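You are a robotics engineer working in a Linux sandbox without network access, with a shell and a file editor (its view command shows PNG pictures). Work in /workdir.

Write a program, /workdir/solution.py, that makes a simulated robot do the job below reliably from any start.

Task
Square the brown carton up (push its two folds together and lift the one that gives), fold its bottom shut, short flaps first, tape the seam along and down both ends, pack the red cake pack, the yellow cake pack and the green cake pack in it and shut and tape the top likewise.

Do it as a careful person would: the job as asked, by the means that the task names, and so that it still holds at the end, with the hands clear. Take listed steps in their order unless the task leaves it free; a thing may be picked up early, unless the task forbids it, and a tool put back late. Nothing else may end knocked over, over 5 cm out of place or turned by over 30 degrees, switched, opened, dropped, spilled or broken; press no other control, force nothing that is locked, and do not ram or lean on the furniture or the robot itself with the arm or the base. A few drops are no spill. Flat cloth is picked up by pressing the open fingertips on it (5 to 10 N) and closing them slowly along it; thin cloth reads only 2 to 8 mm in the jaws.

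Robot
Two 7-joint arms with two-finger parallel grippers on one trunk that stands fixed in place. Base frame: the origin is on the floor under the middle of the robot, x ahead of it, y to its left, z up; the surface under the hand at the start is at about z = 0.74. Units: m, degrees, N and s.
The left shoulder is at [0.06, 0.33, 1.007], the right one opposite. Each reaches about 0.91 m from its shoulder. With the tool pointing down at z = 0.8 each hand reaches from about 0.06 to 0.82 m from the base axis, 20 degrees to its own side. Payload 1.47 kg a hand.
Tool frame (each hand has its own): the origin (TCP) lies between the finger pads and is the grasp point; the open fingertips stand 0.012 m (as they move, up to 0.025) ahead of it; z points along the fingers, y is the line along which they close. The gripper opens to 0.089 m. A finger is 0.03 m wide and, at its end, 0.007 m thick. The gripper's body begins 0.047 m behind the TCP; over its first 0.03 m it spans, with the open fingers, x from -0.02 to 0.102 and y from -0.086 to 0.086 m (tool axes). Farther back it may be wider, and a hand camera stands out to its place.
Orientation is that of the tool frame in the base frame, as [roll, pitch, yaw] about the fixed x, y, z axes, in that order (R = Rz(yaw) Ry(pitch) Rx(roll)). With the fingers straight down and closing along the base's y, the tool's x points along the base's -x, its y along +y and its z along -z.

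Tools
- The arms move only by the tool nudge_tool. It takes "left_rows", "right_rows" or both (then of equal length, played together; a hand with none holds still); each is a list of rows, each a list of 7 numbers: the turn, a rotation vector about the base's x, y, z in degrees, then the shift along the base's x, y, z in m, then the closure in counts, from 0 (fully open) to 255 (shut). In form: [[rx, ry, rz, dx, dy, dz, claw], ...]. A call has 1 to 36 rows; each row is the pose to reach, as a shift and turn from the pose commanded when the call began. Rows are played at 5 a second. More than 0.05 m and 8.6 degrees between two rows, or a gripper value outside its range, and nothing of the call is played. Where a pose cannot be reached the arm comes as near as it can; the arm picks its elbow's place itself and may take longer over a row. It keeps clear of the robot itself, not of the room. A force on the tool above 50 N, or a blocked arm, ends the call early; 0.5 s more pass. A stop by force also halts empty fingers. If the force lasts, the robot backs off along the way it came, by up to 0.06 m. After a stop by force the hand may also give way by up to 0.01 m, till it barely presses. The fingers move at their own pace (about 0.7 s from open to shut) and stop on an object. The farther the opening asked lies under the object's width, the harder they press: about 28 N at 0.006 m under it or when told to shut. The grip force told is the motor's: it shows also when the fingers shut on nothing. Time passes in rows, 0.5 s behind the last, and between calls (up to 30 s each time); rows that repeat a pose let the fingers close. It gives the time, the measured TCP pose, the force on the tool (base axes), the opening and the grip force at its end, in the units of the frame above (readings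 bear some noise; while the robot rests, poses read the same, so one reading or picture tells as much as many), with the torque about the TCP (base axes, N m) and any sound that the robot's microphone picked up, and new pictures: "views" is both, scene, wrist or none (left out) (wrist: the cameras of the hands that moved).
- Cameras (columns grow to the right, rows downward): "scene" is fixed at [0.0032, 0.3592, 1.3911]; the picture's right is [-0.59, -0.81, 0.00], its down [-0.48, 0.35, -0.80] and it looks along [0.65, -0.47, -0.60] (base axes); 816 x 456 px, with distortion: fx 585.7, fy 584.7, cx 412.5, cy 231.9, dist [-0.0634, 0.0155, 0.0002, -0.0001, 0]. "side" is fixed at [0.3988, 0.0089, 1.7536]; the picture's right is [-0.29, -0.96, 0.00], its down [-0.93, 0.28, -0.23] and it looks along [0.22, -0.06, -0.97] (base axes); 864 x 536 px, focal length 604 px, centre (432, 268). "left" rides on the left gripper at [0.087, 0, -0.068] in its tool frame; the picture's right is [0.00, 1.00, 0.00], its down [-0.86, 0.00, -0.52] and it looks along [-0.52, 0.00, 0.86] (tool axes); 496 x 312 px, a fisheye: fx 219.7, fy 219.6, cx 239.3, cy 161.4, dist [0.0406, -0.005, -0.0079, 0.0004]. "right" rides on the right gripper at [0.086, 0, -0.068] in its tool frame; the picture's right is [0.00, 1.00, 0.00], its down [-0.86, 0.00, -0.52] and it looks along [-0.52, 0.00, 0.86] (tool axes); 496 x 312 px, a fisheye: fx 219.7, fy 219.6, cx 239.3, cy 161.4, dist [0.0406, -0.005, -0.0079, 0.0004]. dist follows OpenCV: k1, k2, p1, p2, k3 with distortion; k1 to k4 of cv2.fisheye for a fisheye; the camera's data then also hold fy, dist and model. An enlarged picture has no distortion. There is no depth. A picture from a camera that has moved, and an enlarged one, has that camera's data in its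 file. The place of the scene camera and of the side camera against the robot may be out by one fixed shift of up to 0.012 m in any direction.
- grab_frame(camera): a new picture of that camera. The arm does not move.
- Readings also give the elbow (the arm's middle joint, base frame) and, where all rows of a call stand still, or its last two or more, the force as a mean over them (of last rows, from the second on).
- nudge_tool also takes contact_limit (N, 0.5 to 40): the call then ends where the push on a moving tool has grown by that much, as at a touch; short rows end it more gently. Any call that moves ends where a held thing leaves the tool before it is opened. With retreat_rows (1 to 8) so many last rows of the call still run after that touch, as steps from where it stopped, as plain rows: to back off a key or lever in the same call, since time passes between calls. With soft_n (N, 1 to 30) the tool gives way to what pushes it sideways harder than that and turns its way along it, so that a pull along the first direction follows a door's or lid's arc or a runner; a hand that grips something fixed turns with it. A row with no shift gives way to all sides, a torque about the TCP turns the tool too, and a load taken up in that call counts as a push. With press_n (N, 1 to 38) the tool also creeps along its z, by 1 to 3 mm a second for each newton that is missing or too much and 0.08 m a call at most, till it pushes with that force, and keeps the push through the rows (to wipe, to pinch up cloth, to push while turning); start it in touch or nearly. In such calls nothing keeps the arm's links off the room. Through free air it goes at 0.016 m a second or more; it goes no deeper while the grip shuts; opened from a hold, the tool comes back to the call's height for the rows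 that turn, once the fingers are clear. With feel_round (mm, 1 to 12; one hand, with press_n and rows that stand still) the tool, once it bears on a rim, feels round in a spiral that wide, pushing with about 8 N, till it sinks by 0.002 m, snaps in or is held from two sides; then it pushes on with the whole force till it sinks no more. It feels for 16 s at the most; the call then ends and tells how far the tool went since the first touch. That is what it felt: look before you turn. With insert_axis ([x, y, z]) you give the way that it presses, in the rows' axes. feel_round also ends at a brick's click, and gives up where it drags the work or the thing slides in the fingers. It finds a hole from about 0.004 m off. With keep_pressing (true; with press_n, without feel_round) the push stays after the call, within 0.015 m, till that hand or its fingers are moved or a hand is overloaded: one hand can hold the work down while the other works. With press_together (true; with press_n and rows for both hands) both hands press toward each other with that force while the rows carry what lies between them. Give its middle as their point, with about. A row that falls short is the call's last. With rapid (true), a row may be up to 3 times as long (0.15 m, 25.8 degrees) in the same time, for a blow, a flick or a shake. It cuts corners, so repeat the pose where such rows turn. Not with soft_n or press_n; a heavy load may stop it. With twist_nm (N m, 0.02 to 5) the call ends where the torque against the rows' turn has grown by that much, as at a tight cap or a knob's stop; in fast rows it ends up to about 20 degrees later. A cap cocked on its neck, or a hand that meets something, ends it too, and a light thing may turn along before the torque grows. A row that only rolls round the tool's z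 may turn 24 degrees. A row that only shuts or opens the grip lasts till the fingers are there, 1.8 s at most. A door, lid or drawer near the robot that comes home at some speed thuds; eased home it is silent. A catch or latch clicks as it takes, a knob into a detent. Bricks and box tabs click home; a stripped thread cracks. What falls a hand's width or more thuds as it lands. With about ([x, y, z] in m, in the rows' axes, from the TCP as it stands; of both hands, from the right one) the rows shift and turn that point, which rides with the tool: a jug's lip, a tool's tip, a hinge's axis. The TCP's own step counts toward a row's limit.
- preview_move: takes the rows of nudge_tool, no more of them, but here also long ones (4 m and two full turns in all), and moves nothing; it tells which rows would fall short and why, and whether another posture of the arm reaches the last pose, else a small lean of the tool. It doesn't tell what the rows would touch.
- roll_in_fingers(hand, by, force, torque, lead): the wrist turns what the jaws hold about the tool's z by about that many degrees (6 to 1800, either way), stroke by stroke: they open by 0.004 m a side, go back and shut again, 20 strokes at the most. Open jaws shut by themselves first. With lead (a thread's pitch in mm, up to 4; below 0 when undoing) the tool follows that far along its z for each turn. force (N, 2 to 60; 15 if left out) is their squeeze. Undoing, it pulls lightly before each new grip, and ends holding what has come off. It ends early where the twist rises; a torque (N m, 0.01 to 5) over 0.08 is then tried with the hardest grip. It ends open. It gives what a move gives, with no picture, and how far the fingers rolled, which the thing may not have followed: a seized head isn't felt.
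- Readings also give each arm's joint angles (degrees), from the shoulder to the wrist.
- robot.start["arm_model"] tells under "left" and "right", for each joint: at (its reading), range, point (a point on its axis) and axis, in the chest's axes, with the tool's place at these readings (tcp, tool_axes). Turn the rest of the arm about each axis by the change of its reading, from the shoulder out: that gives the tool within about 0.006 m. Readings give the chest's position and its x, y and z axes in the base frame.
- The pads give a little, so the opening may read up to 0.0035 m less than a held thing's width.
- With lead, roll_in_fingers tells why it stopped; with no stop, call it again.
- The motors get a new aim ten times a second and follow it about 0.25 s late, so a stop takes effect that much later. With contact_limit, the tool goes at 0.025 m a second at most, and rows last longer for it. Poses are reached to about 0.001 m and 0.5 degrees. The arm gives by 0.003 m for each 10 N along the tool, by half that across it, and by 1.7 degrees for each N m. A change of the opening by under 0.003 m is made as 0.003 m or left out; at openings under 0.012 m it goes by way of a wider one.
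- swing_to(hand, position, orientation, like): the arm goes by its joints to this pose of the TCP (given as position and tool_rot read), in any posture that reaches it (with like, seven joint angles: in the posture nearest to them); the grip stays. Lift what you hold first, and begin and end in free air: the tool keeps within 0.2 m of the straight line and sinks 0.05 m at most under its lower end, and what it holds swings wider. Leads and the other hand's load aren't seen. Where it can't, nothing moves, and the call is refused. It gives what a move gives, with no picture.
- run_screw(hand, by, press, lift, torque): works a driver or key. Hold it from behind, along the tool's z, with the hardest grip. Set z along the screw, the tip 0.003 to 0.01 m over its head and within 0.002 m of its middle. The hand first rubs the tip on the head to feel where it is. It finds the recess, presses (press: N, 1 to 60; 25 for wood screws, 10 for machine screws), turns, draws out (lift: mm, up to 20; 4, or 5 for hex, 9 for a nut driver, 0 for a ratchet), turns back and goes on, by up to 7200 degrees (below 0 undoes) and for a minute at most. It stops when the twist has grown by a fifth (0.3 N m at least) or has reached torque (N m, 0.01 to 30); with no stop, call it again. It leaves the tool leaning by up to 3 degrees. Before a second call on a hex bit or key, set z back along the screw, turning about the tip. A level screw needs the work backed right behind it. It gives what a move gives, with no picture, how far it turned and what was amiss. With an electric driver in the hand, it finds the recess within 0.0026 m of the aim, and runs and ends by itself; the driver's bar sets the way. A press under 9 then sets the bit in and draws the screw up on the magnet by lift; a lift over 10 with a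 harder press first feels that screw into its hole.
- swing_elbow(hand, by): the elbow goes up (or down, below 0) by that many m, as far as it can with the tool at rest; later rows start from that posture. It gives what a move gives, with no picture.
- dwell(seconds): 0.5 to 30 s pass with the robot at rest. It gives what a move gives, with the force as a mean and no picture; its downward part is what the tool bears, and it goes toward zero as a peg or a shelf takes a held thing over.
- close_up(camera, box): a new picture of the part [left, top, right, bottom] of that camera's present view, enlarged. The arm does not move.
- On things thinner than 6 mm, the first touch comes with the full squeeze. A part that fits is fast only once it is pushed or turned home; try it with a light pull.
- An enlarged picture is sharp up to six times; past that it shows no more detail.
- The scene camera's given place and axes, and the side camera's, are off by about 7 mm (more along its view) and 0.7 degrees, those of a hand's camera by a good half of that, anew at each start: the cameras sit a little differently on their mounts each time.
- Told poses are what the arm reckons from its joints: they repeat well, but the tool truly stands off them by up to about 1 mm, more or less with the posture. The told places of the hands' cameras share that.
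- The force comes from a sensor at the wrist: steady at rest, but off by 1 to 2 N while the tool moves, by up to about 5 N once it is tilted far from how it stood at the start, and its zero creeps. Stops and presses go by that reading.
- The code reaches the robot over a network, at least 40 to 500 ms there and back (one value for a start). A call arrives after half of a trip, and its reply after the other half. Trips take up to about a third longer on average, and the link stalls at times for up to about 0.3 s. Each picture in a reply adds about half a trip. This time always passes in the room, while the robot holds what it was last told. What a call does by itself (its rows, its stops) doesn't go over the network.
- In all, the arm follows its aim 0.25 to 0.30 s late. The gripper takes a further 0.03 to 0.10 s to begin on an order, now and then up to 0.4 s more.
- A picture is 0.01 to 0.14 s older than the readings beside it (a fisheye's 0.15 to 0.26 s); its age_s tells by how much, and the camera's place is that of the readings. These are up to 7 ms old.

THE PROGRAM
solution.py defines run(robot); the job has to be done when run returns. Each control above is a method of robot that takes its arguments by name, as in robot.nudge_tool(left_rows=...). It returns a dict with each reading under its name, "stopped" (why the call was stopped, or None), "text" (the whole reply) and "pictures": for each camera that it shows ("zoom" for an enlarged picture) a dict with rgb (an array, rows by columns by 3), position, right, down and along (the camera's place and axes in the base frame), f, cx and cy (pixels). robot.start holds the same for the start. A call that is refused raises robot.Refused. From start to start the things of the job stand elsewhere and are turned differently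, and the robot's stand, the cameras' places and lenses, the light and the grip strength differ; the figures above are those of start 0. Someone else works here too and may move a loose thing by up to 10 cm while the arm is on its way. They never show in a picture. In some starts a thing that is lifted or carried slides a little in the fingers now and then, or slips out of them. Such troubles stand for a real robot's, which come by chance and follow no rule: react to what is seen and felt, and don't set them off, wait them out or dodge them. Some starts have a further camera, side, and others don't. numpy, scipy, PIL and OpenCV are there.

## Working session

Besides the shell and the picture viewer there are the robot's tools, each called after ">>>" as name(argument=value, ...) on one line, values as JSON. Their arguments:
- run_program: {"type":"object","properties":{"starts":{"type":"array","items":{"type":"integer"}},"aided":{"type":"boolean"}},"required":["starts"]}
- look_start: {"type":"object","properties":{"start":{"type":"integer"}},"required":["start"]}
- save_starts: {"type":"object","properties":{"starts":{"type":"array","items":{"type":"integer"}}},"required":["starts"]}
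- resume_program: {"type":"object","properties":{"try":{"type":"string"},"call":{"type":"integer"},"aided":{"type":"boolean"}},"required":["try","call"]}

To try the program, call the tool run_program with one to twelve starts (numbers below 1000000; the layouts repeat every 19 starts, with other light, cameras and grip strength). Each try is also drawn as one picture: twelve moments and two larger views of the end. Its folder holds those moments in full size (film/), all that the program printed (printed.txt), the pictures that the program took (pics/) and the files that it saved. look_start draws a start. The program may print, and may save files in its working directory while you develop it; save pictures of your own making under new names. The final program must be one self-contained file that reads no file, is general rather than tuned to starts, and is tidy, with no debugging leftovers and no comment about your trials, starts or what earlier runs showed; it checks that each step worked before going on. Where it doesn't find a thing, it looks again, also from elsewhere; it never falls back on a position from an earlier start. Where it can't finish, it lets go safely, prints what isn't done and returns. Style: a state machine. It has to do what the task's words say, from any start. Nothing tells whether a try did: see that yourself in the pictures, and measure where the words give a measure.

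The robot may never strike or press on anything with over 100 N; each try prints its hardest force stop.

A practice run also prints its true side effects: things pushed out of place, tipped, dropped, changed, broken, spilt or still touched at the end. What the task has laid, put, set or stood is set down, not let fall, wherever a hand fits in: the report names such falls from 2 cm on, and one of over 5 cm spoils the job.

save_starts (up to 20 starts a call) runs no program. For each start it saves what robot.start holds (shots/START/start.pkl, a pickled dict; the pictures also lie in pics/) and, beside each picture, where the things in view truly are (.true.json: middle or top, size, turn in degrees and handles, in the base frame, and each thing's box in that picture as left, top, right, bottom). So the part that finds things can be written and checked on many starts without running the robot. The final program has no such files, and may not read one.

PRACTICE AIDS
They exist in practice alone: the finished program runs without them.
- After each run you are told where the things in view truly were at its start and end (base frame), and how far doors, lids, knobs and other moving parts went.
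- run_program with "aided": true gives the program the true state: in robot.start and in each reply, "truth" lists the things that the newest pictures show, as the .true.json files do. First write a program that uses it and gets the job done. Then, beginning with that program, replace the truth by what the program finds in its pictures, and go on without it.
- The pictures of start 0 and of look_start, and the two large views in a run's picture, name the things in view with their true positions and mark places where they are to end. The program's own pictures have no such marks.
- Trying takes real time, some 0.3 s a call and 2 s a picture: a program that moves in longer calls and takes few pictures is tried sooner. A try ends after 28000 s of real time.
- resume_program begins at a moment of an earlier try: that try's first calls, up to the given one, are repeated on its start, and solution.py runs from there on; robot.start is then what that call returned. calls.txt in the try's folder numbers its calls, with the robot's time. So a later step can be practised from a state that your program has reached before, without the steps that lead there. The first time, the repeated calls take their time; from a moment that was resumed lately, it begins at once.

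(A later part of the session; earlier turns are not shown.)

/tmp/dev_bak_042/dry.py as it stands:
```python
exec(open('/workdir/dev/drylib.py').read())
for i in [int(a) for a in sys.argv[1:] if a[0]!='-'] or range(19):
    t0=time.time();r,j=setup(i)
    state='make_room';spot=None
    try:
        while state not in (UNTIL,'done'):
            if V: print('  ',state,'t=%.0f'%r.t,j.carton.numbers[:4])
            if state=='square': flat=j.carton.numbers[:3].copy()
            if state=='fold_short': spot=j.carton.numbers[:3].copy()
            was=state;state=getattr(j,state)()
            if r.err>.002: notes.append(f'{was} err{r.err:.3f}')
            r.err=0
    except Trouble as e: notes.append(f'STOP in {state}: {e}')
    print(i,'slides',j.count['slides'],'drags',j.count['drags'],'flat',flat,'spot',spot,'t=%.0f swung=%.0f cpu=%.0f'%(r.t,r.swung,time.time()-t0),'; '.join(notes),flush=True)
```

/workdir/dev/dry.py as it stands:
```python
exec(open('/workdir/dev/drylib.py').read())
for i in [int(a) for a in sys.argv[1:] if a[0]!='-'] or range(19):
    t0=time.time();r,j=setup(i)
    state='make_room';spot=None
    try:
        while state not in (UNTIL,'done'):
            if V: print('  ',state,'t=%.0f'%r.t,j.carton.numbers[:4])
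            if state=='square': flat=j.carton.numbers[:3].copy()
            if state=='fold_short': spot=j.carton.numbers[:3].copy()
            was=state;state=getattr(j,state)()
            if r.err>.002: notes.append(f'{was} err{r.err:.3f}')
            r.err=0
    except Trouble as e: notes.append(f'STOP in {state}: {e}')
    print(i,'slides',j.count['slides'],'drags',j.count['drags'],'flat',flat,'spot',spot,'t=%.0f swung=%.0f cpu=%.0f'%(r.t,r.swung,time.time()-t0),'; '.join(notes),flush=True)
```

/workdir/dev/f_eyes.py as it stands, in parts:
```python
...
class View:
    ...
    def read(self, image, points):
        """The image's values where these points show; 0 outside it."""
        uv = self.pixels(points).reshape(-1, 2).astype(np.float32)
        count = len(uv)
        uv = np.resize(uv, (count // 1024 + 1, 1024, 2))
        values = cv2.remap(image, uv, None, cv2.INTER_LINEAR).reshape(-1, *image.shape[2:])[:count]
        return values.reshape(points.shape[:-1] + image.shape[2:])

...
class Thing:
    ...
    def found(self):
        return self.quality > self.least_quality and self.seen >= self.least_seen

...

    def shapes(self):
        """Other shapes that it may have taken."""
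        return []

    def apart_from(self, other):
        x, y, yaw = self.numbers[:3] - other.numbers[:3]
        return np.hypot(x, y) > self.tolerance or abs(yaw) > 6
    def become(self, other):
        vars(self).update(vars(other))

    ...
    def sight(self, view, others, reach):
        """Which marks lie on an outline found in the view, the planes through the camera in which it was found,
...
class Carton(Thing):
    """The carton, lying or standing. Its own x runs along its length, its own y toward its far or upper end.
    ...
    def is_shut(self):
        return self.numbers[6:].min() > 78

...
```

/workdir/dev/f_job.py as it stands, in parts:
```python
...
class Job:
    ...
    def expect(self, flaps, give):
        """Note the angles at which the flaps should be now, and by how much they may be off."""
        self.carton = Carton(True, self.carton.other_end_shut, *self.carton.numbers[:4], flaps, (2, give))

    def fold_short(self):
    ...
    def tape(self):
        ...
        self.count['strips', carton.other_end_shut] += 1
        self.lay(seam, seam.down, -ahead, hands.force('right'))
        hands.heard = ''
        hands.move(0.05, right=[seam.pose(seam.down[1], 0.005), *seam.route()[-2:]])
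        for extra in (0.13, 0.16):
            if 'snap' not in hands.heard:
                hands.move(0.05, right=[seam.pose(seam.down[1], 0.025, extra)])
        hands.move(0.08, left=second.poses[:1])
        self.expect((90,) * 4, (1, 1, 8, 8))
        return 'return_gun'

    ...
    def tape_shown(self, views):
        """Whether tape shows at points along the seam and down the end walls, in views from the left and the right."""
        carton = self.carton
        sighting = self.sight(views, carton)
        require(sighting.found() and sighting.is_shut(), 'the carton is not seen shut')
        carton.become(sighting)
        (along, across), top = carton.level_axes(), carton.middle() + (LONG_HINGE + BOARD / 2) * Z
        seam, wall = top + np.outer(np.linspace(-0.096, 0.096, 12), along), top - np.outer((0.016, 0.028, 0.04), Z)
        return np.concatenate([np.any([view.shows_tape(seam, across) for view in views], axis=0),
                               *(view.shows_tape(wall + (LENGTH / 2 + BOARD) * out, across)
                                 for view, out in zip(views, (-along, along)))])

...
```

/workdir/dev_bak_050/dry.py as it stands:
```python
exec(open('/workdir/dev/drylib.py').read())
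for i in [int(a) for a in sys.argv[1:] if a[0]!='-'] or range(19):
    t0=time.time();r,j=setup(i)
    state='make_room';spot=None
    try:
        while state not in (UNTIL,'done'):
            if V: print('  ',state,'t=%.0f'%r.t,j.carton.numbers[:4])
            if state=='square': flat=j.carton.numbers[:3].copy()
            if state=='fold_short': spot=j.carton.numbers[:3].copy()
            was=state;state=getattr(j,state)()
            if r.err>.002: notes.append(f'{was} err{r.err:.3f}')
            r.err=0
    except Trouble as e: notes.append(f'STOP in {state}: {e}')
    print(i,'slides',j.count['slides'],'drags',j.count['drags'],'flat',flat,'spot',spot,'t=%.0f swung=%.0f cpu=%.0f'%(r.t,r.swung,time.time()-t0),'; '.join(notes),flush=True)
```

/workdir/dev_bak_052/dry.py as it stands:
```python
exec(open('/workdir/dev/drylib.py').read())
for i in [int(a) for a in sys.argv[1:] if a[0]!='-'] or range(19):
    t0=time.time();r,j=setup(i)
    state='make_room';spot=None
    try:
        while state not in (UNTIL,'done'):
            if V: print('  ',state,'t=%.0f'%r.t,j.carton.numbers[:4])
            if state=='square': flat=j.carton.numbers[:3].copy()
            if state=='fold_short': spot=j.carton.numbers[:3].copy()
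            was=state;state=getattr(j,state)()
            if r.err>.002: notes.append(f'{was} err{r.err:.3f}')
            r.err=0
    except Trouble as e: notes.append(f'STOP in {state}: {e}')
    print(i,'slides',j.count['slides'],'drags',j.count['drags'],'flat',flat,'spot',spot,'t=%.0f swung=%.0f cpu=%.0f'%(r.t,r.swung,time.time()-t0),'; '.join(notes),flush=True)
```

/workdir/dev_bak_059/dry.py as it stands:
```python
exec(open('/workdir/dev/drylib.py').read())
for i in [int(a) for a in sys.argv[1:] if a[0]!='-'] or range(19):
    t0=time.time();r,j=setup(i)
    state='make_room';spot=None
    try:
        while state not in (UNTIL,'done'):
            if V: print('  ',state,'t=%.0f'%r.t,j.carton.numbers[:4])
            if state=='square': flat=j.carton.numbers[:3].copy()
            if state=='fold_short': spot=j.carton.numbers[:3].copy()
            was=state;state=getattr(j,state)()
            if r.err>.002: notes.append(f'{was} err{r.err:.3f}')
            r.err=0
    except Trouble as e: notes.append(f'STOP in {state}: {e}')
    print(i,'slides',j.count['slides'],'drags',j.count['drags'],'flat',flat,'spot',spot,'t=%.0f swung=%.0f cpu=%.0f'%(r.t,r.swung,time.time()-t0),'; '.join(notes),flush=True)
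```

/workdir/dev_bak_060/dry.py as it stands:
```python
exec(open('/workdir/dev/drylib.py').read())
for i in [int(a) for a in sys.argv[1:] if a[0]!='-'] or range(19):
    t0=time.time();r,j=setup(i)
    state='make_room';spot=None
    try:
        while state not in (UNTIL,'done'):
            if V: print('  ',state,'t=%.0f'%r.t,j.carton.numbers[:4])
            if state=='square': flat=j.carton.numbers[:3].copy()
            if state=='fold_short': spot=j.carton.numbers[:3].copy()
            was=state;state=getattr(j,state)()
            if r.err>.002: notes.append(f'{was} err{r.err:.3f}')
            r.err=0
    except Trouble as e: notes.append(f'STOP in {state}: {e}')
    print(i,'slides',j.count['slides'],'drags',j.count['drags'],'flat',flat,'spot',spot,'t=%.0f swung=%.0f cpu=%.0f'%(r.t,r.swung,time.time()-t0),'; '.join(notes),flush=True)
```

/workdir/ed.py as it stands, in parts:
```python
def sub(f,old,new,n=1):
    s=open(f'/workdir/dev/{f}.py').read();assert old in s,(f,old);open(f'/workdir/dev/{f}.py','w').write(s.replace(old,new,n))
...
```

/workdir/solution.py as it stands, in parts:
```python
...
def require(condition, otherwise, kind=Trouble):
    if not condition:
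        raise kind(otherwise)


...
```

```bash
cd /workdir && python3 - <<'EOF'
from ed import *
sub('dev/f_eyes.py','''    def shapes(self):
        if self.standing:
            stages = (0, 0, 0), (0, -24, -24), (65, -10, -10), (87, 50, -10), (87, 50, 50), (90, 90, 90)
            return [Carton(True, self.other_end_shut, *self.numbers[:4], (short, short, near, far), (2, 15))
                    for short, near, far in stages]
''','''    def with_flaps(self, flaps, give):
        """The standing carton with its flaps at these angles, which may be off by so much."""
        return Carton(True, self.other_end_shut, *self.numbers[:4], flaps, (2, give))

    def shapes(self):
        if self.standing:
            stages = (0, 0, 0, 15), (0, -24, -24, 15), (65, -10, -10, 15), (87, 50, -10, 15), (87, 50, 50, 10)
            return [self.with_flaps((short, short, near, far), give)
                    for short, near, far, give in (*stages, (90, 90, 90, 2))]
''')
sub('dev/f_job.py','''        self.carton = Carton(True, self.carton.other_end_shut, *self.carton.numbers[:4], flaps, (2, give))
''','''        self.carton = self.carton.with_flaps(flaps, give)
''')
sub('dev/f_job.py','''        self.expect((90,) * 4, (1, 1, 8, 8))
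''','''        self.expect((90,) * 4, 2)
''')
sub('dev/f_job.py','''        sighting = self.sight(views, carton)
        require(sighting.found() and sighting.is_shut(), 'the carton is not seen shut')
        carton.become(sighting)
''','''        shut = self.sight(views, carton.with_flaps((90,) * 4, 2))
        ajar = self.sight(views, carton.with_flaps((87, 87, 52, 52), (2, 2, 5, 5)))
        require(shut.found() and shut.is_shut() and shut.quality > ajar.quality, 'the carton is not seen shut')
        carton.become(shut)
''')
EOF
cat ed.py; ./mk.sh f_head f_eyes f_arm f_hands f_job; awk 'length>120' solution.py | wc -l; wc -l solution.py; python3 -c "import ast;ast.parse(open('solution.py').read())"; cat mk.sh; cat dev/f_dbg.py | head -150
```

```text
def sub(f,old,new,n=1):
    s=open(f'/workdir/dev/{f}.py').read();assert old in s,(f,old);open(f'/workdir/dev/{f}.py','w').write(s.replace(old,new,n))
def between(f,a,b,new):
    s=open(f'/workdir/dev/{f}.py').read();i=s.index(a);k=s.index(b,i) if b else len(s);open(f'/workdir/dev/{f}.py','w').write(s[:i]+new+s[k:])
def rs(f,old,new):
    """whitespace-insensitive replace"""
    import re
    p=f'/workdir/dev/{f}.py'; s=open(p).read()
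    m=list(re.finditer(r'\s+'.join(map(re.escape,old.split())),s)); assert len(m)==1,(f,old,len(m))
    open(p,'w').write(s[:m[0].start()]+new+s[m[0].end():])
0
2337 solution.py
#!/bin/bash
cd /workdir; cat $(for f in "$@"; do echo dev/$f.py; done) > solution.py; python3 -m py_compile solution.py


# ======== practice shim
import sys, builtins, pickle, base64, zlib, time, traceback
np.set_printoptions(precision=3, suppress=True, linewidth=200)
_log = open('log.txt', 'w', buffering=1)
_dump = open('dump.pkl', 'wb')
def print(*a): builtins.print(*a, file=_log)
def plain(o):
    if isinstance(o, (Thing, Camera)): return ('@', type(o).__name__, {k: plain(v) for k, v in o.__dict__.items() if k not in ('marks', 'kinds')})
    if isinstance(o, Pose): return ('@', 'Pose', tuple(o))
    if type(o) is dict: return {k: plain(v) for k, v in o.items()}
    if type(o) is list: return [plain(v) for v in o]
    return o
def unplain(o):
    if type(o) is tuple and len(o) == 3 and isinstance(o[0], str) and o[0] == '@':
        if o[1] == 'Pose': return Pose(*o[2])
        c = globals()[o[1]]; x = c.__new__(c); d = unplain(o[2]); x.__dict__.update(d)
        if isinstance(x, Held) and 'side' not in d: x.side, x.rolled, x.hangs, x.width = 1, EYE, False, 2 * x.thing.parts()[0][1][1, 4]
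        if isinstance(x, Held) and len(d['numbers']) == 3: d['numbers'] = np.array([*d['numbers'], 0])
        if isinstance(x, Gun):
            if len(d['numbers']) == 3: d['numbers'] = np.array([*d['numbers'], 0, 0, 0])
            Gun.__init__(x, *d['numbers'][:3]); x.__dict__.update(d)
        elif isinstance(x, Thing): Thing.__init__(x, *d['numbers']); x.__dict__.update(d)
        if isinstance(x, Held): x.marks = x.thing.marks
        if isinstance(x, Pack): x.outline = np.outer(x.size[:2], (-0.5, 0.5))
        return x
    if type(o) is dict: return {k: unplain(v) for k, v in o.items()}
    if type(o) is list: return [unplain(v) for v in o]
    return o
def true_carton(T):
    T = {n.replace('brown carton ', ''): t for n, t in T.items() if 'carton' in n and 'leaf' not in n}
    ang = lambda n: np.radians(T[n]['now'])
    th = [ang(n) for n in ('left wall', 'right wall') if n in T] + [np.pi - ang(n) for n in ('back wall',) if n in T]
    if not th: return ''
    th = th[0]; d = .08 * np.array([np.cos(th), 0, np.sin(th)])
    M = {'brown carton': -d - .0015 * Z, 'back wall': d + .0015 * Z, 'left wall': -.1065 * X, 'right wall': .1065 * X}
    for w, c, n, hy in (('front', M['brown carton'], Z, .0457), ('back', M['back wall'], -Z, .0457), ('left', M['left wall'], np.cross(Y, d / .08), .0417), ('right', M['right wall'], -np.cross(Y, d / .08), .0417)):
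        for e, s in (('bottom', -1), ('top', 1)):
            k = f'{w} {e} flap'
            if k in T: M[k] = c + s * hy * Y + .0407 * (s * Y * np.cos(ang(k)) + n * np.sin(ang(k)))
    ks = [k for k in M if k in T]
    if len(ks) < 3: return ''
    A = np.array([M[k] for k in ks]); B = np.array([T[k]['centre'] for k in ks])
    R = Rotation.align_vectors(B - B.mean(0), A - A.mean(0))[0].as_matrix(); C = B.mean(0) - R @ A.mean(0)
    O = C - R @ (d * X)
    return 'C%s O%s yaw %.1f up %s tilt %.1f th %.1f ' % (C, O[:2], bearing(R[:, 0]), R[2].round(0), np.degrees(np.arccos(min(1, np.abs(R[2]).max()))), np.degrees(th)) + ' '.join(''.join(x[0] for x in n.split()[:2]) + '=%.0f' % T[n]['now'] for n in sorted(T) if 'flap' in n and abs(T[n]['now']) > .5)
class Spy:
    def __init__(s, robot, n): s.r, s.n, s.start, s.Refused, s.truth, s.t = robot, n, dict(robot.start), robot.Refused, {}, 0
    def __getattr__(s, name):
        def call(**k):
            try: r = getattr(s.r, name)(**k)
            except s.Refused as e:
                print(f'      refused {name} {k.get("hand")}: {str(e)[:150]}'); raise
            s.n += 1; s.t = r.get('time_s', s.t)
            s.truth.update({t['name']: t for t in r.get('truth') or []})
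            extra = ' '.join(f'{a}={str(v)[:160]}' for a, v in r.items() if v and (a in ('stopped', 'heard') or 'reach' in a))
            if name == 'nudge_tool' or extra:
                print(f'      [{s.n}] {name[:5]} t={s.t:.0f}', *(f"{h[0].upper()}{np.array(r[h + '_position'])} F{np.round(r[h + '_force'], 1)} w{r[h + '_width']:.4f} g{r[h + '_finger_force']:.0f}" for h in HANDS if h + '_rows' in k or k.get('hand') == h), extra)
            if name == 'grab_frame': s.pic[k['camera']] = s.n
            return r
        return call
    pic = {}
class Halt(BaseException): pass
def tell(t): return f'{getattr(t, "colour", type(t).__name__)}{t.numbers.round(4) if len(t.numbers) < 4 else t.numbers[:2].round(4)}{"" if len(t.numbers) < 4 else t.numbers[2:].round(3 if isinstance(t, Gun) else 1)} q{t.quality:.2f}/{t.seen}'
def snapshot(job):
    return plain({k: v for k, v in job.__dict__.items() if k != 'hands' and not callable(v)}), plain({k: getattr(job.hands, k) for k in ('aim', 'load')})
def run(robot):
    snap = pickle.loads(zlib.decompress(base64.b64decode(SNAP))) if 'SNAP' in globals() else None
    spy = Spy(robot, snap['n'] if snap else 0)
    if snap: spy.start.update(snap['model'])
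    model = {k: spy.start[k] for k in ('arm_model', 'chest axes', 'chest position')}
    job = Job(spy); stops = dict(globals().get('STOP', {}))
    if snap:
        job.__dict__.update(unplain(snap['job'][0])); job.hands.__dict__.update(unplain(snap['job'][1]))
        job.hands.table = job.table
        same = {t.name: t for t in (job.carton, job.gun, *job.packs)}
        if job.held: job.held.thing = same[job.held.thing.name]
        if job.slipped: job.slipped = same[job.slipped.name]
    def put(**k): pickle.dump(k, _dump); _dump.flush()
    def state(name):
        f = getattr(job, name)
        def g():
            print(f'== {name} call {spy.n} t={spy.t:.0f} cpu={time.process_time():.0f}')
            put(kind='state', state=name, n=spy.n, model=model, job=snapshot(job), joints={h: job.hands.joints(h) for h in HANDS})
            if name in stops:
                stops[name] -= 1
                if stops[name] < 0: raise Halt
            try: return f()
            except (Trouble, robot.Refused): raise
            except Exception:
                print('BUG', traceback.format_exc()[-1500:]); raise
        setattr(job, name, g)
    for name in STATES: state(name)
    views, sight, plan, pair, feel = job.views, job.sight, job.hands.plan, job.hands.pair, job.feel
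    def v(*h):
        spy.truth = {}; V = views(*h)
        put(kind='views', n={x: spy.pic[x] for x in h}, balls=np.vstack([job.hands.balls(x) for x in HANDS]), job=snapshot(job), truth=spy.truth, pictures={x: {k: a for k, a in w.picture.items() if k != 'rgb'} for x, w in zip(h, V)})
        if spy.truth: print('   true', [spy.pic[x] for x in h], true_carton(spy.truth), *(f"{n.split()[0]}{t['centre']}{t['yaw']:.0f}" + (f"/{t['tilt']}" if t.get('tilt') else '') for n, t in spy.truth.items() if 'pack' in n or 'gun' in n))
        return V
    def u(V, thing, *a, **k):
        r = sight(V, thing, *a, **k)
        if thing is job.carton or r.found() or sys._getframe(1).f_code.co_name != 'notice': print('   fit', tell(r))
        return r
    def fl():
        feel(); print('   feel', job.held.numbers.round(4), f'q{job.held.quality:.2f}/{job.held.seen}')
    job.feel = fl
    shown = job.tape_shown
    def ts(V):
        r = shown(V); print('taped', r.astype(int)); return r
    job.tape_shown = ts
    fetch = job.fetch_gun
    def fg():
        print('   fallen', tell(job.gun)); return fetch()
    job.fetch_gun = fg
    if 'EXTRA' in globals(): EXTRA(job, spy)
    def show(h, w):
        if len(w.poses) > 1: print('    plan', h, w.option, w.margins.round(1), w.postures[0].round(0))
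    def p(h, *a, **k):
        w = plan(h, *a, **k); show(h, w); return w
    def pr(*a):
        c = pair(*a)
        for h in c: show(h, c[h])
        return c
    swing = job.hands.swing
    def sw(h, q, *a, **k):
        H = job.hands; q0 = H.joints(h); t0 = spy.t; B = H.arms[h].balls(np.linspace(q0, q, 30), H.aim[h].claw, H.load[h])
        gaps = (distance(B[..., :3], job.room()) - B[..., 3]).min(), ball_gap(B, H.balls(OTHER[h])).min()
        try: swing(h, q, *a, **k)
        finally:
            off = np.abs(H.joints(h) - q).max()
            if off > 3 or min(gaps) < .015 or 'SWINGS' in globals(): print(f'      [{spy.n}] swing {h} {q0.round(0)} -> {q.round(0)} {spy.t - t0:.1f}s gaps {gaps[0]:.3f} {gaps[1]:.3f}', f'GOT {H.joints(h).round(0)}' * int(off > 3))
    job.hands.swing = sw
    job.views, job.sight, job.hands.plan, job.hands.pair = v, u, p, pr
    try: job.run(*([snap['state']] if snap else []))
    except Halt: pass
    except Exception: print(traceback.format_exc()[-1500:])
    print(f'== end call {spy.n} t={spy.t:.0f} cpu={time.process_time():.0f}', *map(tell, [*job.loose(), job.leaflet]), *(c.numbers for c in job.cameras.values()), dict(job.count))
    put(kind='state', state='end', n=spy.n, model=model, job=snapshot(job))
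STATES = 'survey make_room bring_carton square true_up turn_over fold_short fold_long take_gun tape return_gun check_tape spread_flaps check_packs push_pack pack recover take_stock straighten find_gun topple_gun fetch_gun find_pack'.split()Traceback (most recent call last):
  File "<stdin>", line 2, in <module>
  File "/workdir/ed.py", line 2, in sub
    s=open(f'/workdir/dev/{f}.py').read();assert old in s,(f,old);open(f'/workdir/dev/{f}.py','w').write(s.replace(old,new,n))
      ~~~~^^^^^^^^^^^^^^^^^^^^^^^^
FileNotFoundError: [Errno 2] No such file or directory: '/workdir/dev/dev/f_eyes.py.py'
```

```bash
cd /workdir && export OMP_NUM_THREADS=1 && (timeout 500 python3 dev/dry.py 0 5 14 2>&1 | tail -8 & timeout 500 python3 dev/dry.py 9 18 2>&1 | tail -8; wait)
```

```text
9 slides 0 drags 1 flat [  0.5   -0.12 -85.  ] spot [  0.5   -0.13 -72.  ] t=872 swung=7046 cpu=42 l:carry.make c0.2; r:pack.way_to NONE
18 slides 2 drags 1 flat [  0.58  -0.09 -85.  ] spot [  0.58  -0.1  -72.  ] t=886 swung=7155 cpu=45 r:pack.way_to NONE
0 slides 0 drags 1 flat [  0.5   -0.14 -85.  ] spot [  0.5   -0.14 -72.  ] t=867 swung=7167 cpu=42 r:pack.way_to NONE; r:pack.way_to NONE
5 slides 0 drags 1 flat [  0.49  -0.09 -85.  ] spot [  0.5   -0.13 -72.  ] t=863 swung=6974 cpu=37 r:pack.way_to NONE
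14 slides 1 drags 1 flat [  0.58  -0.06 -85.  ] spot [  0.58  -0.1  -72.  ] t=873 swung=7149 cpu=39 r:pack.way_to NONE; l:pack.way_to NONE; r:pack.way_to NONE; r:pack.way_to NONE
```

```bash
cd /workdir && python3 - <<'EOF'
from ed import *
sub('f_eyes','''    def shapes(self):
        if self.standing:
            stages = (0, 0, 0), (0, -24, -24), (65, -10, -10), (87, 50, -10), (87, 50, 50), (90, 90, 90)
            return [Carton(True, self.other_end_shut, *self.numbers[:4], (short, short, near, far), (2, 15))
                    for short, near, far in stages]
''','''    def with_flaps(self, flaps, give):
        """The standing carton with its flaps at these angles, which may be off by so much."""
        return Carton(True, self.other_end_shut, *self.numbers[:4], flaps, (2, give))

    def shapes(self):
        if self.standing:
            stages = (0, 0, 0, 0), (0, 0, -24, -24), (65, 65, -10, -10), (87, 87, 50, -10), (87, 87, 50, 50)
            return [*(self.with_flaps(flaps, 15) for flaps in stages), self.with_flaps((90,) * 4, 2)]
''')
sub('f_job','''        self.carton = Carton(True, self.carton.other_end_shut, *self.carton.numbers[:4], flaps, (2, give))
''','''        self.carton = self.carton.with_flaps(flaps, give)
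''')
sub('f_job','''        self.expect((90,) * 4, (1, 1, 8, 8))
''','''        self.expect((90,) * 4, 2)
''')
sub('f_job','''        sighting = self.sight(views, carton)
        require(sighting.found() and sighting.is_shut(), 'the carton is not seen shut')
        carton.become(sighting)
''','''        shut = self.sight(views, carton.with_flaps((90,) * 4, 2))
        ajar = self.sight(views, carton.with_flaps((87, 87, 52, 52), (2, 2, 5, 5)))
        require(shut.found() and shut.is_shut() and shut.quality > ajar.quality, 'the carton is not seen shut')
        carton.become(shut)
''')
EOF
./mk.sh f_head f_eyes f_arm f_hands f_job; awk 'length>120' solution.py | wc -l; wc -l solution.py; grep -c with_flaps solution.py
export OMP_NUM_THREADS=1; (timeout 500 python3 dev/dry.py 0 2>&1 | tail -8 & timeout 500 python3 dev/dry.py 18 2>&1 | tail -8; wait)
```

```text
0
2341 solution.py
5
0 slides 0 drags 1 flat [  0.5   -0.14 -85.  ] spot [  0.5   -0.14 -72.  ] t=867 swung=7167 cpu=41 r:pack.way_to NONE; r:pack.way_to NONE
18 slides 2 drags 1 flat [  0.58  -0.09 -85.  ] spot [  0.58  -0.1  -72.  ] t=886 swung=7155 cpu=44 r:pack.way_to NONE
```

>>> run_program(starts=[76,77,78,79,80,81,82,83,84,85,86,87], aided=false)

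```text
start 76: the program ran to its end; ended at 1162 s after 721 calls; force stops 0; side effects: none; picture: runs/061_start76/film.png
truly, at the start (base frame, m): red cake pack middle [0.583, 0.136, 0.759], turned -107.0 degrees; brown carton inside top [0.547, -0.15, 0.823], turned -117.0 degrees; yellow cake pack middle [0.624, 0.28, 0.759], turned -2.0 degrees; green cake pack middle [0.728, 0.133, 0.759], turned 178.0 degrees; brown carton left bottom flap middle [0.521, -0.108, 0.748], turned to 0.0 degrees (shut 90.0, open 0.0); brown carton front bottom flap middle [0.506, -0.128, 0.742], turned to 0.0 degrees (shut 90.0, open 0.0); brown carton back bottom flap middle [0.433, -0.271, 0.751], turned to 0.0 degrees (shut 90.0, open 0.0); brown carton right bottom flap middle [0.425, -0.295, 0.745], turned to -0.0 degrees (shut 90.0, open 0.0); brown carton left wall middle [0.594, -0.145, 0.748], turned to 2.0 degrees (shut 90.0, open 0.0); brown carton back wall middle [0.51, -0.31, 0.751], turned to 178.0 degrees (shut 90.0, open 0.0); brown carton right wall middle [0.498, -0.333, 0.745], turned to 2.0 degrees (shut 90.0, open 0.0); brown carton left top flap middle [0.668, -0.183, 0.748], turned to 0.0 degrees (shut 90.0, open 0.0); brown carton front top flap middle [0.66, -0.207, 0.742], turned to 0.0 degrees (shut 90.0, open 0.0); brown carton back top flap middle [0.587, -0.349, 0.751], turned to 0.0 degrees (shut 90.0, open 0.0); brown carton right top flap middle [0.572, -0.37, 0.745], turned to -0.0 degrees (shut 90.0, open 0.0)
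truly, at the end (base frame, m): brown carton middle [0.597, -0.11, 0.787], turned -72.0 degrees; red cake pack middle [0.545, -0.21, 0.766], turned -160.0 degrees; brown carton inside top [0.519, -0.135, 0.748], turned -72.0 degrees; yellow cake pack middle [0.495, -0.064, 0.766], turned 20.0 degrees; green cake pack middle [0.519, -0.139, 0.766], turned -162.0 degrees; brown carton left top flap middle [0.5, -0.074, 0.829], turned to 90.0 degrees (shut 90.0, open 0.0); brown carton right top flap middle [0.538, -0.201, 0.829], turned to 90.0 degrees (shut 90.0, open 0.0); brown carton left wall middle [0.487, -0.036, 0.787], turned to 88.2 degrees (shut 90.0, open 0.0); brown carton right wall middle [0.552, -0.239, 0.787], turned to 88.2 degrees (shut 90.0, open 0.0); brown carton back top flap middle [0.481, -0.152, 0.833], turned to 90.3 degrees (shut 90.0, open 0.0); brown carton front top flap middle [0.558, -0.122, 0.833], turned to 90.3 degrees (shut 90.0, open 0.0); brown carton left bottom flap middle [0.5, -0.074, 0.745], turned to 89.7 degrees (shut 90.0, open 0.0); brown carton back wall middle [0.442, -0.165, 0.787], turned to 91.8 degrees (shut 90.0, open 0.0); blue tape gun middle [0.687, -0.49, 0.769], turned -1.0 degrees; brown carton back bottom flap middle [0.481, -0.152, 0.742], turned to 90.0 degrees (shut 90.0, open 0.0); brown carton front bottom flap middle [0.558, -0.122, 0.742], turned to 90.0 degrees (shut 90.0, open 0.0)
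truly, parts that move: brown carton left bottom flap turns from 90 (shut) to 0 (open) degrees: 0 at the start, 0 to 120.7 on the way, 89.7 at the end; brown carton front bottom flap turns from 90 (shut) to 0 (open) degrees: 0 at the start, 0 to 90.3 on the way, 90 at the end; brown carton back bottom flap turns from 90 (shut) to 0 (open) degrees: 0 at the start, 0 to 90.3 on the way, 90 at the end; brown carton right bottom flap turns from 90 (shut) to 0 (open) degrees: -0 at the start, -0 to 122.1 on the way, 89.7 at the end; brown carton left wall turns from 90 (shut) to 0 (open) degrees: 2 at the start, 2 to 135 on the way, 88.2 at the end; brown carton back wall turns from 90 (shut) to 0 (open) degrees: 178 at the start, 45 to 178 on the way, 91.8 at the end; brown carton right wall turns from 90 (shut) to 0 (open) degrees: 2 at the start, 2 to 135 on the way, 88.2 at the end; brown carton left top flap turns from 90 (shut) to 0 (open) degrees: 0 at the start, 0 to 114.2 on the way, 90 at the end
The carton is packed, and taped at both ends.

start 77: the program ran to its end; ended at 1375 s after 685 calls; force stops 0; side effects: none; picture: runs/061_start77/film.png
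truly, at the start (base frame, m): brown carton middle [0.53, -0.092, 0.742], turned -103.0 degrees; red cake pack middle [0.536, 0.259, 0.759], turned -130.0 degrees; brown carton inside top [0.492, -0.083, 0.823], turned -103.0 degrees; yellow cake pack middle [0.485, 0.116, 0.759], turned -160.0 degrees; green cake pack middle [0.713, 0.077, 0.759], turned -153.0 degrees; brown carton left bottom flap middle [0.456, -0.049, 0.748], turned to 0.0 degrees (shut 90.0, open 0.0); brown carton front bottom flap middle [0.446, -0.072, 0.742], turned to 0.0 degrees (shut 90.0, open 0.0); brown carton back bottom flap middle [0.41, -0.228, 0.751], turned to 0.0 degrees (shut 90.0, open 0.0); brown carton left wall middle [0.536, -0.068, 0.748], turned to 2.0 degrees (shut 90.0, open 0.0); brown carton back wall middle [0.494, -0.248, 0.751], turned to 178.0 degrees (shut 90.0, open 0.0); brown carton right bottom flap middle [0.408, -0.253, 0.745], turned to -0.0 degrees (shut 90.0, open 0.0); brown carton right wall middle [0.488, -0.272, 0.745], turned to 2.0 degrees (shut 90.0, open 0.0); brown carton left top flap middle [0.616, -0.087, 0.748], turned to 0.0 degrees (shut 90.0, open 0.0); brown carton front top flap middle [0.614, -0.112, 0.742], turned to 0.0 degrees (shut 90.0, open 0.0); brown carton back top flap middle [0.578, -0.267, 0.751], turned to 0.0 degrees (shut 90.0, open 0.0); brown carton right top flap middle [0.568, -0.291, 0.745], turned to -0.0 degrees (shut 90.0, open 0.0)
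truly, at the end (base frame, m): brown carton middle [0.595, -0.104, 0.787], turned -73.0 degrees; yellow cake pack middle [0.494, -0.057, 0.766], turned -161.0 degrees; green cake pack middle [0.52, -0.13, 0.766], turned -163.0 degrees; brown carton left top flap middle [0.499, -0.067, 0.829], turned to 90.0 degrees (shut 90.0, open 0.0); brown carton right top flap middle [0.536, -0.194, 0.829], turned to 90.0 degrees (shut 90.0, open 0.0); brown carton left wall middle [0.486, -0.029, 0.787], turned to 88.0 degrees (shut 90.0, open 0.0); brown carton right wall middle [0.549, -0.233, 0.787], turned to 88.0 degrees (shut 90.0, open 0.0); brown carton back top flap middle [0.479, -0.145, 0.833], turned to 90.2 degrees (shut 90.0, open 0.0); brown carton front top flap middle [0.556, -0.116, 0.833], turned to 90.3 degrees (shut 90.0, open 0.0); brown carton left bottom flap middle [0.499, -0.067, 0.745], turned to 89.7 degrees (shut 90.0, open 0.0); brown carton back wall middle [0.44, -0.157, 0.787], turned to 92.0 degrees (shut 90.0, open 0.0); brown carton front bottom flap middle [0.556, -0.116, 0.742], turned to 90.0 degrees (shut 90.0, open 0.0); brown carton back bottom flap middle [0.479, -0.145, 0.742], turned to 90.0 degrees (shut 90.0, open 0.0); blue tape gun middle [0.63, -0.576, 0.769], turned 21.0 degrees; leaflet middle [0.944, -0.25, 0.873], turned -85.0 degrees
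truly, parts that move: brown carton left bottom flap turns from 90 (shut) to 0 (open) degrees: 0 at the start, 0 to 122.2 on the way, 89.7 at the end; brown carton front bottom flap turns from 90 (shut) to 0 (open) degrees: 0 at the start, 0 to 90.3 on the way, 90 at the end; brown carton back bottom flap turns from 90 (shut) to 0 (open) degrees: 0 at the start, 0 to 90.3 on the way, 90 at the end; brown carton left wall turns from 90 (shut) to 0 (open) degrees: 2 at the start, 2 to 135 on the way, 88 at the end; brown carton back wall turns from 90 (shut) to 0 (open) degrees: 178 at the start, 45 to 178 on the way, 92 at the end; brown carton right bottom flap turns from 90 (shut) to 0 (open) degrees: -0 at the start, -0 to 121.7 on the way, 89.7 at the end; brown carton right wall turns from 90 (shut) to 0 (open) degrees: 2 at the start, 2 to 135 on the way, 88 at the end; brown carton left top flap turns from 90 (shut) to 0 (open) degrees: 0 at the start, 0 to 114.8 on the way, 90 at the end
The carton is packed, and taped at both ends.

start 78: the program ran to its end; ended at 1320 s after 802 calls; force stops 0; side effects: none; picture: runs/061_start78/film.png
truly, at the start (base frame, m): brown carton middle [0.546, -0.002, 0.742], turned -95.0 degrees; red cake pack middle [0.411, 0.177, 0.759], turned -67.0 degrees; brown carton inside top [0.507, 0.001, 0.823], turned -95.0 degrees; yellow cake pack middle [0.543, 0.265, 0.759], turned -52.0 degrees; green cake pack middle [0.768, 0.278, 0.759], turned -2.0 degrees; brown carton back bottom flap middle [0.447, -0.154, 0.751], turned to 0.0 degrees (shut 90.0, open 0.0); brown carton back wall middle [0.533, -0.162, 0.751], turned to 178.0 degrees (shut 90.0, open 0.0); brown carton front bottom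 flap middle [0.46, 0.005, 0.742], turned to 0.0 degrees (shut 90.0, open 0.0); brown carton left bottom flap middle [0.466, 0.03, 0.748], turned to 0.0 degrees (shut 90.0, open 0.0); brown carton left wall middle [0.548, 0.023, 0.748], turned to 2.0 degrees (shut 90.0, open 0.0); brown carton back top flap middle [0.619, -0.169, 0.751], turned to 0.0 degrees (shut 90.0, open 0.0); brown carton front top flap middle [0.632, -0.01, 0.742], turned to 0.0 degrees (shut 90.0, open 0.0); brown carton left top flap middle [0.63, 0.016, 0.748], turned to 0.0 degrees (shut 90.0, open 0.0); leaflet middle [0.829, -0.02, 0.873], turned -109.0 degrees
truly, at the end (base frame, m): brown carton middle [0.57, -0.116, 0.787], turned -71.0 degrees; red cake pack middle [0.525, -0.215, 0.766], turned -159.0 degrees; brown carton inside top [0.493, -0.143, 0.748], turned -71.0 degrees; yellow cake pack middle [0.468, -0.072, 0.766], turned -159.0 degrees; green cake pack middle [0.493, -0.145, 0.766], turned 19.0 degrees; brown carton left top flap middle [0.473, -0.082, 0.829], turned to 90.0 degrees (shut 90.0, open 0.0); brown carton right top flap middle [0.514, -0.208, 0.829], turned to 90.0 degrees (shut 90.0, open 0.0); brown carton left wall middle [0.459, -0.044, 0.787], turned to 88.4 degrees (shut 90.0, open 0.0); brown carton right wall middle [0.529, -0.246, 0.787], turned to 88.4 degrees (shut 90.0, open 0.0); brown carton back top flap middle [0.456, -0.16, 0.833], turned to 90.3 degrees (shut 90.0, open 0.0); brown carton front top flap middle [0.532, -0.129, 0.833], turned to 90.3 degrees (shut 90.0, open 0.0); brown carton left bottom flap middle [0.473, -0.082, 0.745], turned to 89.7 degrees (shut 90.0, open 0.0); brown carton back wall middle [0.417, -0.174, 0.787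], turned to 91.6 degrees (shut 90.0, open 0.0); blue tape gun middle [0.6, -0.461, 0.769], turned -16.0 degrees; brown carton back bottom flap middle [0.456, -0.16, 0.742], turned to 90.0 degrees (shut 90.0, open 0.0); brown carton front bottom flap middle [0.532, -0.129, 0.742], turned to 90.0 degrees (shut 90.0, open 0.0)
truly, parts that move: brown carton back bottom flap turns from 90 (shut) to 0 (open) degrees: 0 at the start, 0 to 90.3 on the way, 90 at the end; brown carton back wall turns from 90 (shut) to 0 (open) degrees: 178 at the start, 45 to 178 on the way, 91.6 at the end; brown carton front bottom flap turns from 90 (shut) to 0 (open) degrees: 0 at the start, 0 to 90.3 on the way, 90 at the end; brown carton left bottom flap turns from 90 (shut) to 0 (open) degrees: 0 at the start, 0 to 122.5 on the way, 89.7 at the end; brown carton left wall turns from 90 (shut) to 0 (open) degrees: 2 at the start, 2 to 135 on the way, 88.4 at the end; brown carton back top flap turns from 90 (shut) to 0 (open) degrees: 0 at the start, -53.9 to 90.3 on the way, 90.3 at the end; brown carton front top flap turns from 90 (shut) to 0 (open) degrees: 0 at the start, -37.6 to 90.3 on the way, 90.3 at the end; brown carton left top flap turns from 90 (shut) to 0 (open) degrees: 0 at the start, 0 to 115.5 on the way, 90 at the end
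pack: the yellow pack does not come to rest on the floor
pack: the green pack does not come to rest on the floor
The carton is packed, and taped at both ends.

start 79: the program ran to its end; ended at 1522 s after 872 calls; force stops 0; side effects: none; picture: runs/061_start79/film.png
truly, at the start (base frame, m): brown carton middle [0.478, -0.176, 0.742], turned -103.0 degrees; red cake pack middle [0.702, -0.104, 0.759], turned -126.0 degrees; brown carton inside top [0.439, -0.167, 0.823], turned -103.0 degrees; yellow cake pack middle [0.441, 0.086, 0.759], turned -161.0 degrees; green cake pack middle [0.712, 0.081, 0.759], turned -76.0 degrees; brown carton left bottom flap middle [0.403, -0.132, 0.748], turned to 0.0 degrees (shut 90.0, open 0.0); brown carton front bottom flap middle [0.394, -0.156, 0.742], turned to 0.0 degrees (shut 90.0, open 0.0); brown carton left wall middle [0.483, -0.151, 0.748], turned to 2.0 degrees (shut 90.0, open 0.0); brown carton back bottom flap middle [0.357, -0.311, 0.751], turned to 0.0 degrees (shut 90.0, open 0.0); brown carton back wall middle [0.441, -0.331, 0.751], turned to 178.0 degrees (shut 90.0, open 0.0); brown carton right bottom flap middle [0.355, -0.337, 0.745], turned to -0.0 degrees (shut 90.0, open 0.0); brown carton right wall middle [0.435, -0.356, 0.745], turned to 2.0 degrees (shut 90.0, open 0.0); brown carton left top flap middle [0.564, -0.17, 0.748], turned to 0.0 degrees (shut 90.0, open 0.0); brown carton front top flap middle [0.562, -0.196, 0.742], turned to 0.0 degrees (shut 90.0, open 0.0); brown carton back top flap middle [0.525, -0.351, 0.751], turned to 0.0 degrees (shut 90.0, open 0.0); brown carton right top flap middle [0.515, -0.375, 0.745], turned to -0.0 degrees (shut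 90.0, open 0.0)
truly, at the end (base frame, m): brown carton middle [0.604, -0.109, 0.787], turned -73.0 degrees; red cake pack middle [0.551, -0.208, 0.766], turned -161.0 degrees; brown carton inside top [0.526, -0.133, 0.748], turned -73.0 degrees; yellow cake pack middle [0.502, -0.062, 0.766], turned -161.0 degrees; green cake pack middle [0.525, -0.135, 0.766], turned 17.0 degrees; brown carton left top flap middle [0.508, -0.072, 0.829], turned to 90.0 degrees (shut 90.0, open 0.0); brown carton right top flap middle [0.545, -0.199, 0.829], turned to 90.0 degrees (shut 90.0, open 0.0); brown carton left wall middle [0.495, -0.033, 0.787], turned to 88.7 degrees (shut 90.0, open 0.0); brown carton right wall middle [0.558, -0.237, 0.787], turned to 88.7 degrees (shut 90.0, open 0.0); brown carton back top flap middle [0.488, -0.149, 0.833], turned to 90.3 degrees (shut 90.0, open 0.0); brown carton front top flap middle [0.565, -0.121, 0.833], turned to 90.3 degrees (shut 90.0, open 0.0); brown carton left bottom flap middle [0.508, -0.072, 0.745], turned to 89.7 degrees (shut 90.0, open 0.0); brown carton back wall middle [0.449, -0.161, 0.787], turned to 91.3 degrees (shut 90.0, open 0.0); brown carton back bottom flap middle [0.488, -0.149, 0.742], turned to 90.0 degrees (shut 90.0, open 0.0); brown carton front bottom flap middle [0.565, -0.121, 0.742], turned to 90.0 degrees (shut 90.0, open 0.0); blue tape gun middle [0.653, -0.582, 0.769], turned 0.0 degrees
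truly, parts that move: brown carton left bottom flap turns from 90 (shut) to 0 (open) degrees: 0 at the start, 0 to 122.5 on the way, 89.7 at the end; brown carton front bottom flap turns from 90 (shut) to 0 (open) degrees: 0 at the start, 0 to 90.3 on the way, 90 at the end; brown carton left wall turns from 90 (shut) to 0 (open) degrees: 2 at the start, 2 to 135 on the way, 88.7 at the end; brown carton back bottom flap turns from 90 (shut) to 0 (open) degrees: 0 at the start, 0 to 90.3 on the way, 90 at the end; brown carton back wall turns from 90 (shut) to 0 (open) degrees: 178 at the start, 45 to 178 on the way, 91.3 at the end; brown carton right bottom flap turns from 90 (shut) to 0 (open) degrees: -0 at the start, -0 to 121.1 on the way, 89.7 at the end; brown carton right wall turns from 90 (shut) to 0 (open) degrees: 2 at the start, 2 to 135 on the way, 88.7 at the end; brown carton left top flap turns from 90 (shut) to 0 (open) degrees: 0 at the start, 0 to 115.6 on the way, 90 at the end
bring_carton: the carton has moved
The carton is packed, and taped at both ends.

start 80: the program ran to its end; ended at 1248 s after 791 calls; force stops 0; side effects: none; picture: runs/061_start80/film.png
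truly, at the start (base frame, m): brown carton middle [0.571, -0.102, 0.742], turned -77.0 degrees; red cake pack middle [0.478, 0.113, 0.759], turned 86.0 degrees; brown carton inside top [0.533, -0.111, 0.823], turned -77.0 degrees; yellow cake pack middle [0.572, 0.182, 0.759], turned -105.0 degrees; green cake pack middle [0.756, 0.142, 0.759], turned -121.0 degrees; brown carton front bottom flap middle [0.487, -0.122, 0.742], turned to 0.0 degrees (shut 90.0, open 0.0); brown carton left bottom flap middle [0.485, -0.096, 0.748], turned to 0.0 degrees (shut 90.0, open 0.0); brown carton back bottom flap middle [0.523, -0.277, 0.751], turned to 0.0 degrees (shut 90.0, open 0.0); brown carton right bottom flap middle [0.533, -0.301, 0.745], turned to -0.0 degrees (shut 90.0, open 0.0); brown carton left wall middle [0.565, -0.078, 0.748], turned to 2.0 degrees (shut 90.0, open 0.0); brown carton back wall middle [0.607, -0.258, 0.751], turned to 178.0 degrees (shut 90.0, open 0.0); brown carton right wall middle [0.613, -0.283, 0.745], turned to 2.0 degrees (shut 90.0, open 0.0); brown carton left top flap middle [0.646, -0.059, 0.748], turned to 0.0 degrees (shut 90.0, open 0.0); brown carton front top flap middle [0.655, -0.083, 0.742], turned to 0.0 degrees (shut 90.0, open 0.0); brown carton back top flap middle [0.691, -0.238, 0.751], turned to 0.0 degrees (shut 90.0, open 0.0); brown carton right top flap middle [0.693, -0.264, 0.745], turned to -0.0 degrees (shut 90.0, open 0.0)
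truly, at the end (base frame, m): brown carton middle [0.617, -0.1, 0.787], turned -70.0 degrees; red cake pack middle [0.569, -0.203, 0.766], turned 22.0 degrees; brown carton inside top [0.541, -0.129, 0.748], turned -70.0 degrees; yellow cake pack middle [0.513, -0.059, 0.766], turned -158.0 degrees; green cake pack middle [0.541, -0.131, 0.766], turned -160.0 degrees; brown carton left top flap middle [0.519, -0.069, 0.829], turned to 90.0 degrees (shut 90.0, open 0.0); brown carton right top flap middle [0.564, -0.193, 0.829], turned to 90.0 degrees (shut 90.0, open 0.0); brown carton left wall middle [0.504, -0.031, 0.787], turned to 88.5 degrees (shut 90.0, open 0.0); brown carton right wall middle [0.579, -0.231, 0.787], turned to 88.5 degrees (shut 90.0, open 0.0); brown carton back top flap middle [0.504, -0.147, 0.833], turned to 90.3 degrees (shut 90.0, open 0.0); brown carton front top flap middle [0.579, -0.115, 0.833], turned to 90.3 degrees (shut 90.0, open 0.0); brown carton left bottom flap middle [0.519, -0.069, 0.745], turned to 89.7 degrees (shut 90.0, open 0.0); brown carton back wall middle [0.465, -0.161, 0.787], turned to 91.5 degrees (shut 90.0, open 0.0); blue tape gun middle [0.749, -0.496, 0.769], turned 19.0 degrees; brown carton back bottom flap middle [0.504, -0.147, 0.742], turned to 90.0 degrees (shut 90.0, open 0.0); brown carton front bottom flap middle [0.579, -0.115, 0.742], turned to 90.0 degrees (shut 90.0, open 0.0)
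truly, parts that move: brown carton front bottom flap turns from 90 (shut) to 0 (open) degrees: 0 at the start, 0 to 90.3 on the way, 90 at the end; brown carton left bottom flap turns from 90 (shut) to 0 (open) degrees: 0 at the start, 0 to 123 on the way, 89.7 at the end; brown carton back bottom flap turns from 90 (shut) to 0 (open) degrees: 0 at the start, 0 to 90.3 on the way, 90 at the end; brown carton right bottom flap turns from 90 (shut) to 0 (open) degrees: -0 at the start, -0 to 122.1 on the way, 89.7 at the end; brown carton left wall turns from 90 (shut) to 0 (open) degrees: 2 at the start, 2 to 135 on the way, 88.5 at the end; brown carton back wall turns from 90 (shut) to 0 (open) degrees: 178 at the start, 45 to 178 on the way, 91.5 at the end; brown carton right wall turns from 90 (shut) to 0 (open) degrees: 2 at the start, 2 to 135 on the way, 88.5 at the end; brown carton left top flap turns from 90 (shut) to 0 (open) degrees: 0 at the start, 0 to 115.1 on the way, 90 at the end
tape: stopped (right hand): the held thing left the tool; the commanded pose is now the measured one
The carton is packed, and taped at both ends.

start 81: the program ran to its end; ended at 1407 s after 694 calls; force stops 0; side effects: none; picture: runs/061_start81/film.png
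truly, at the start (base frame, m): brown carton middle [0.473, -0.106, 0.742], turned -49.0 degrees; red cake pack middle [0.358, 0.261, 0.759], turned 76.0 degrees; brown carton inside top [0.443, -0.132, 0.823], turned -49.0 degrees; yellow cake pack middle [0.488, 0.196, 0.759], turned -111.0 degrees; green cake pack middle [0.647, 0.263, 0.759], turned 25.0 degrees; brown carton left wall middle [0.456, -0.087, 0.748], turned to 2.0 degrees (shut 90.0, open 0.0); brown carton left bottom flap middle [0.394, -0.141, 0.748], turned to 0.0 degrees (shut 90.0, open 0.0); brown carton front bottom flap middle [0.408, -0.162, 0.742], turned to 0.0 degrees (shut 90.0, open 0.0); brown carton left top flap middle [0.518, -0.032, 0.748], turned to 0.0 degrees (shut 90.0, open 0.0); brown carton front top flap middle [0.538, -0.049, 0.742], turned to 0.0 degrees (shut 90.0, open 0.0); brown carton back wall middle [0.578, -0.226, 0.751], turned to 178.0 degrees (shut 90.0, open 0.0); brown carton back bottom flap middle [0.513, -0.283, 0.751], turned to 0.0 degrees (shut 90.0, open 0.0); brown carton back top flap middle [0.643, -0.169, 0.751], turned to 0.0 degrees (shut 90.0, open 0.0); blue tape gun middle [0.468, -0.513, 0.769], turned 17.0 degrees
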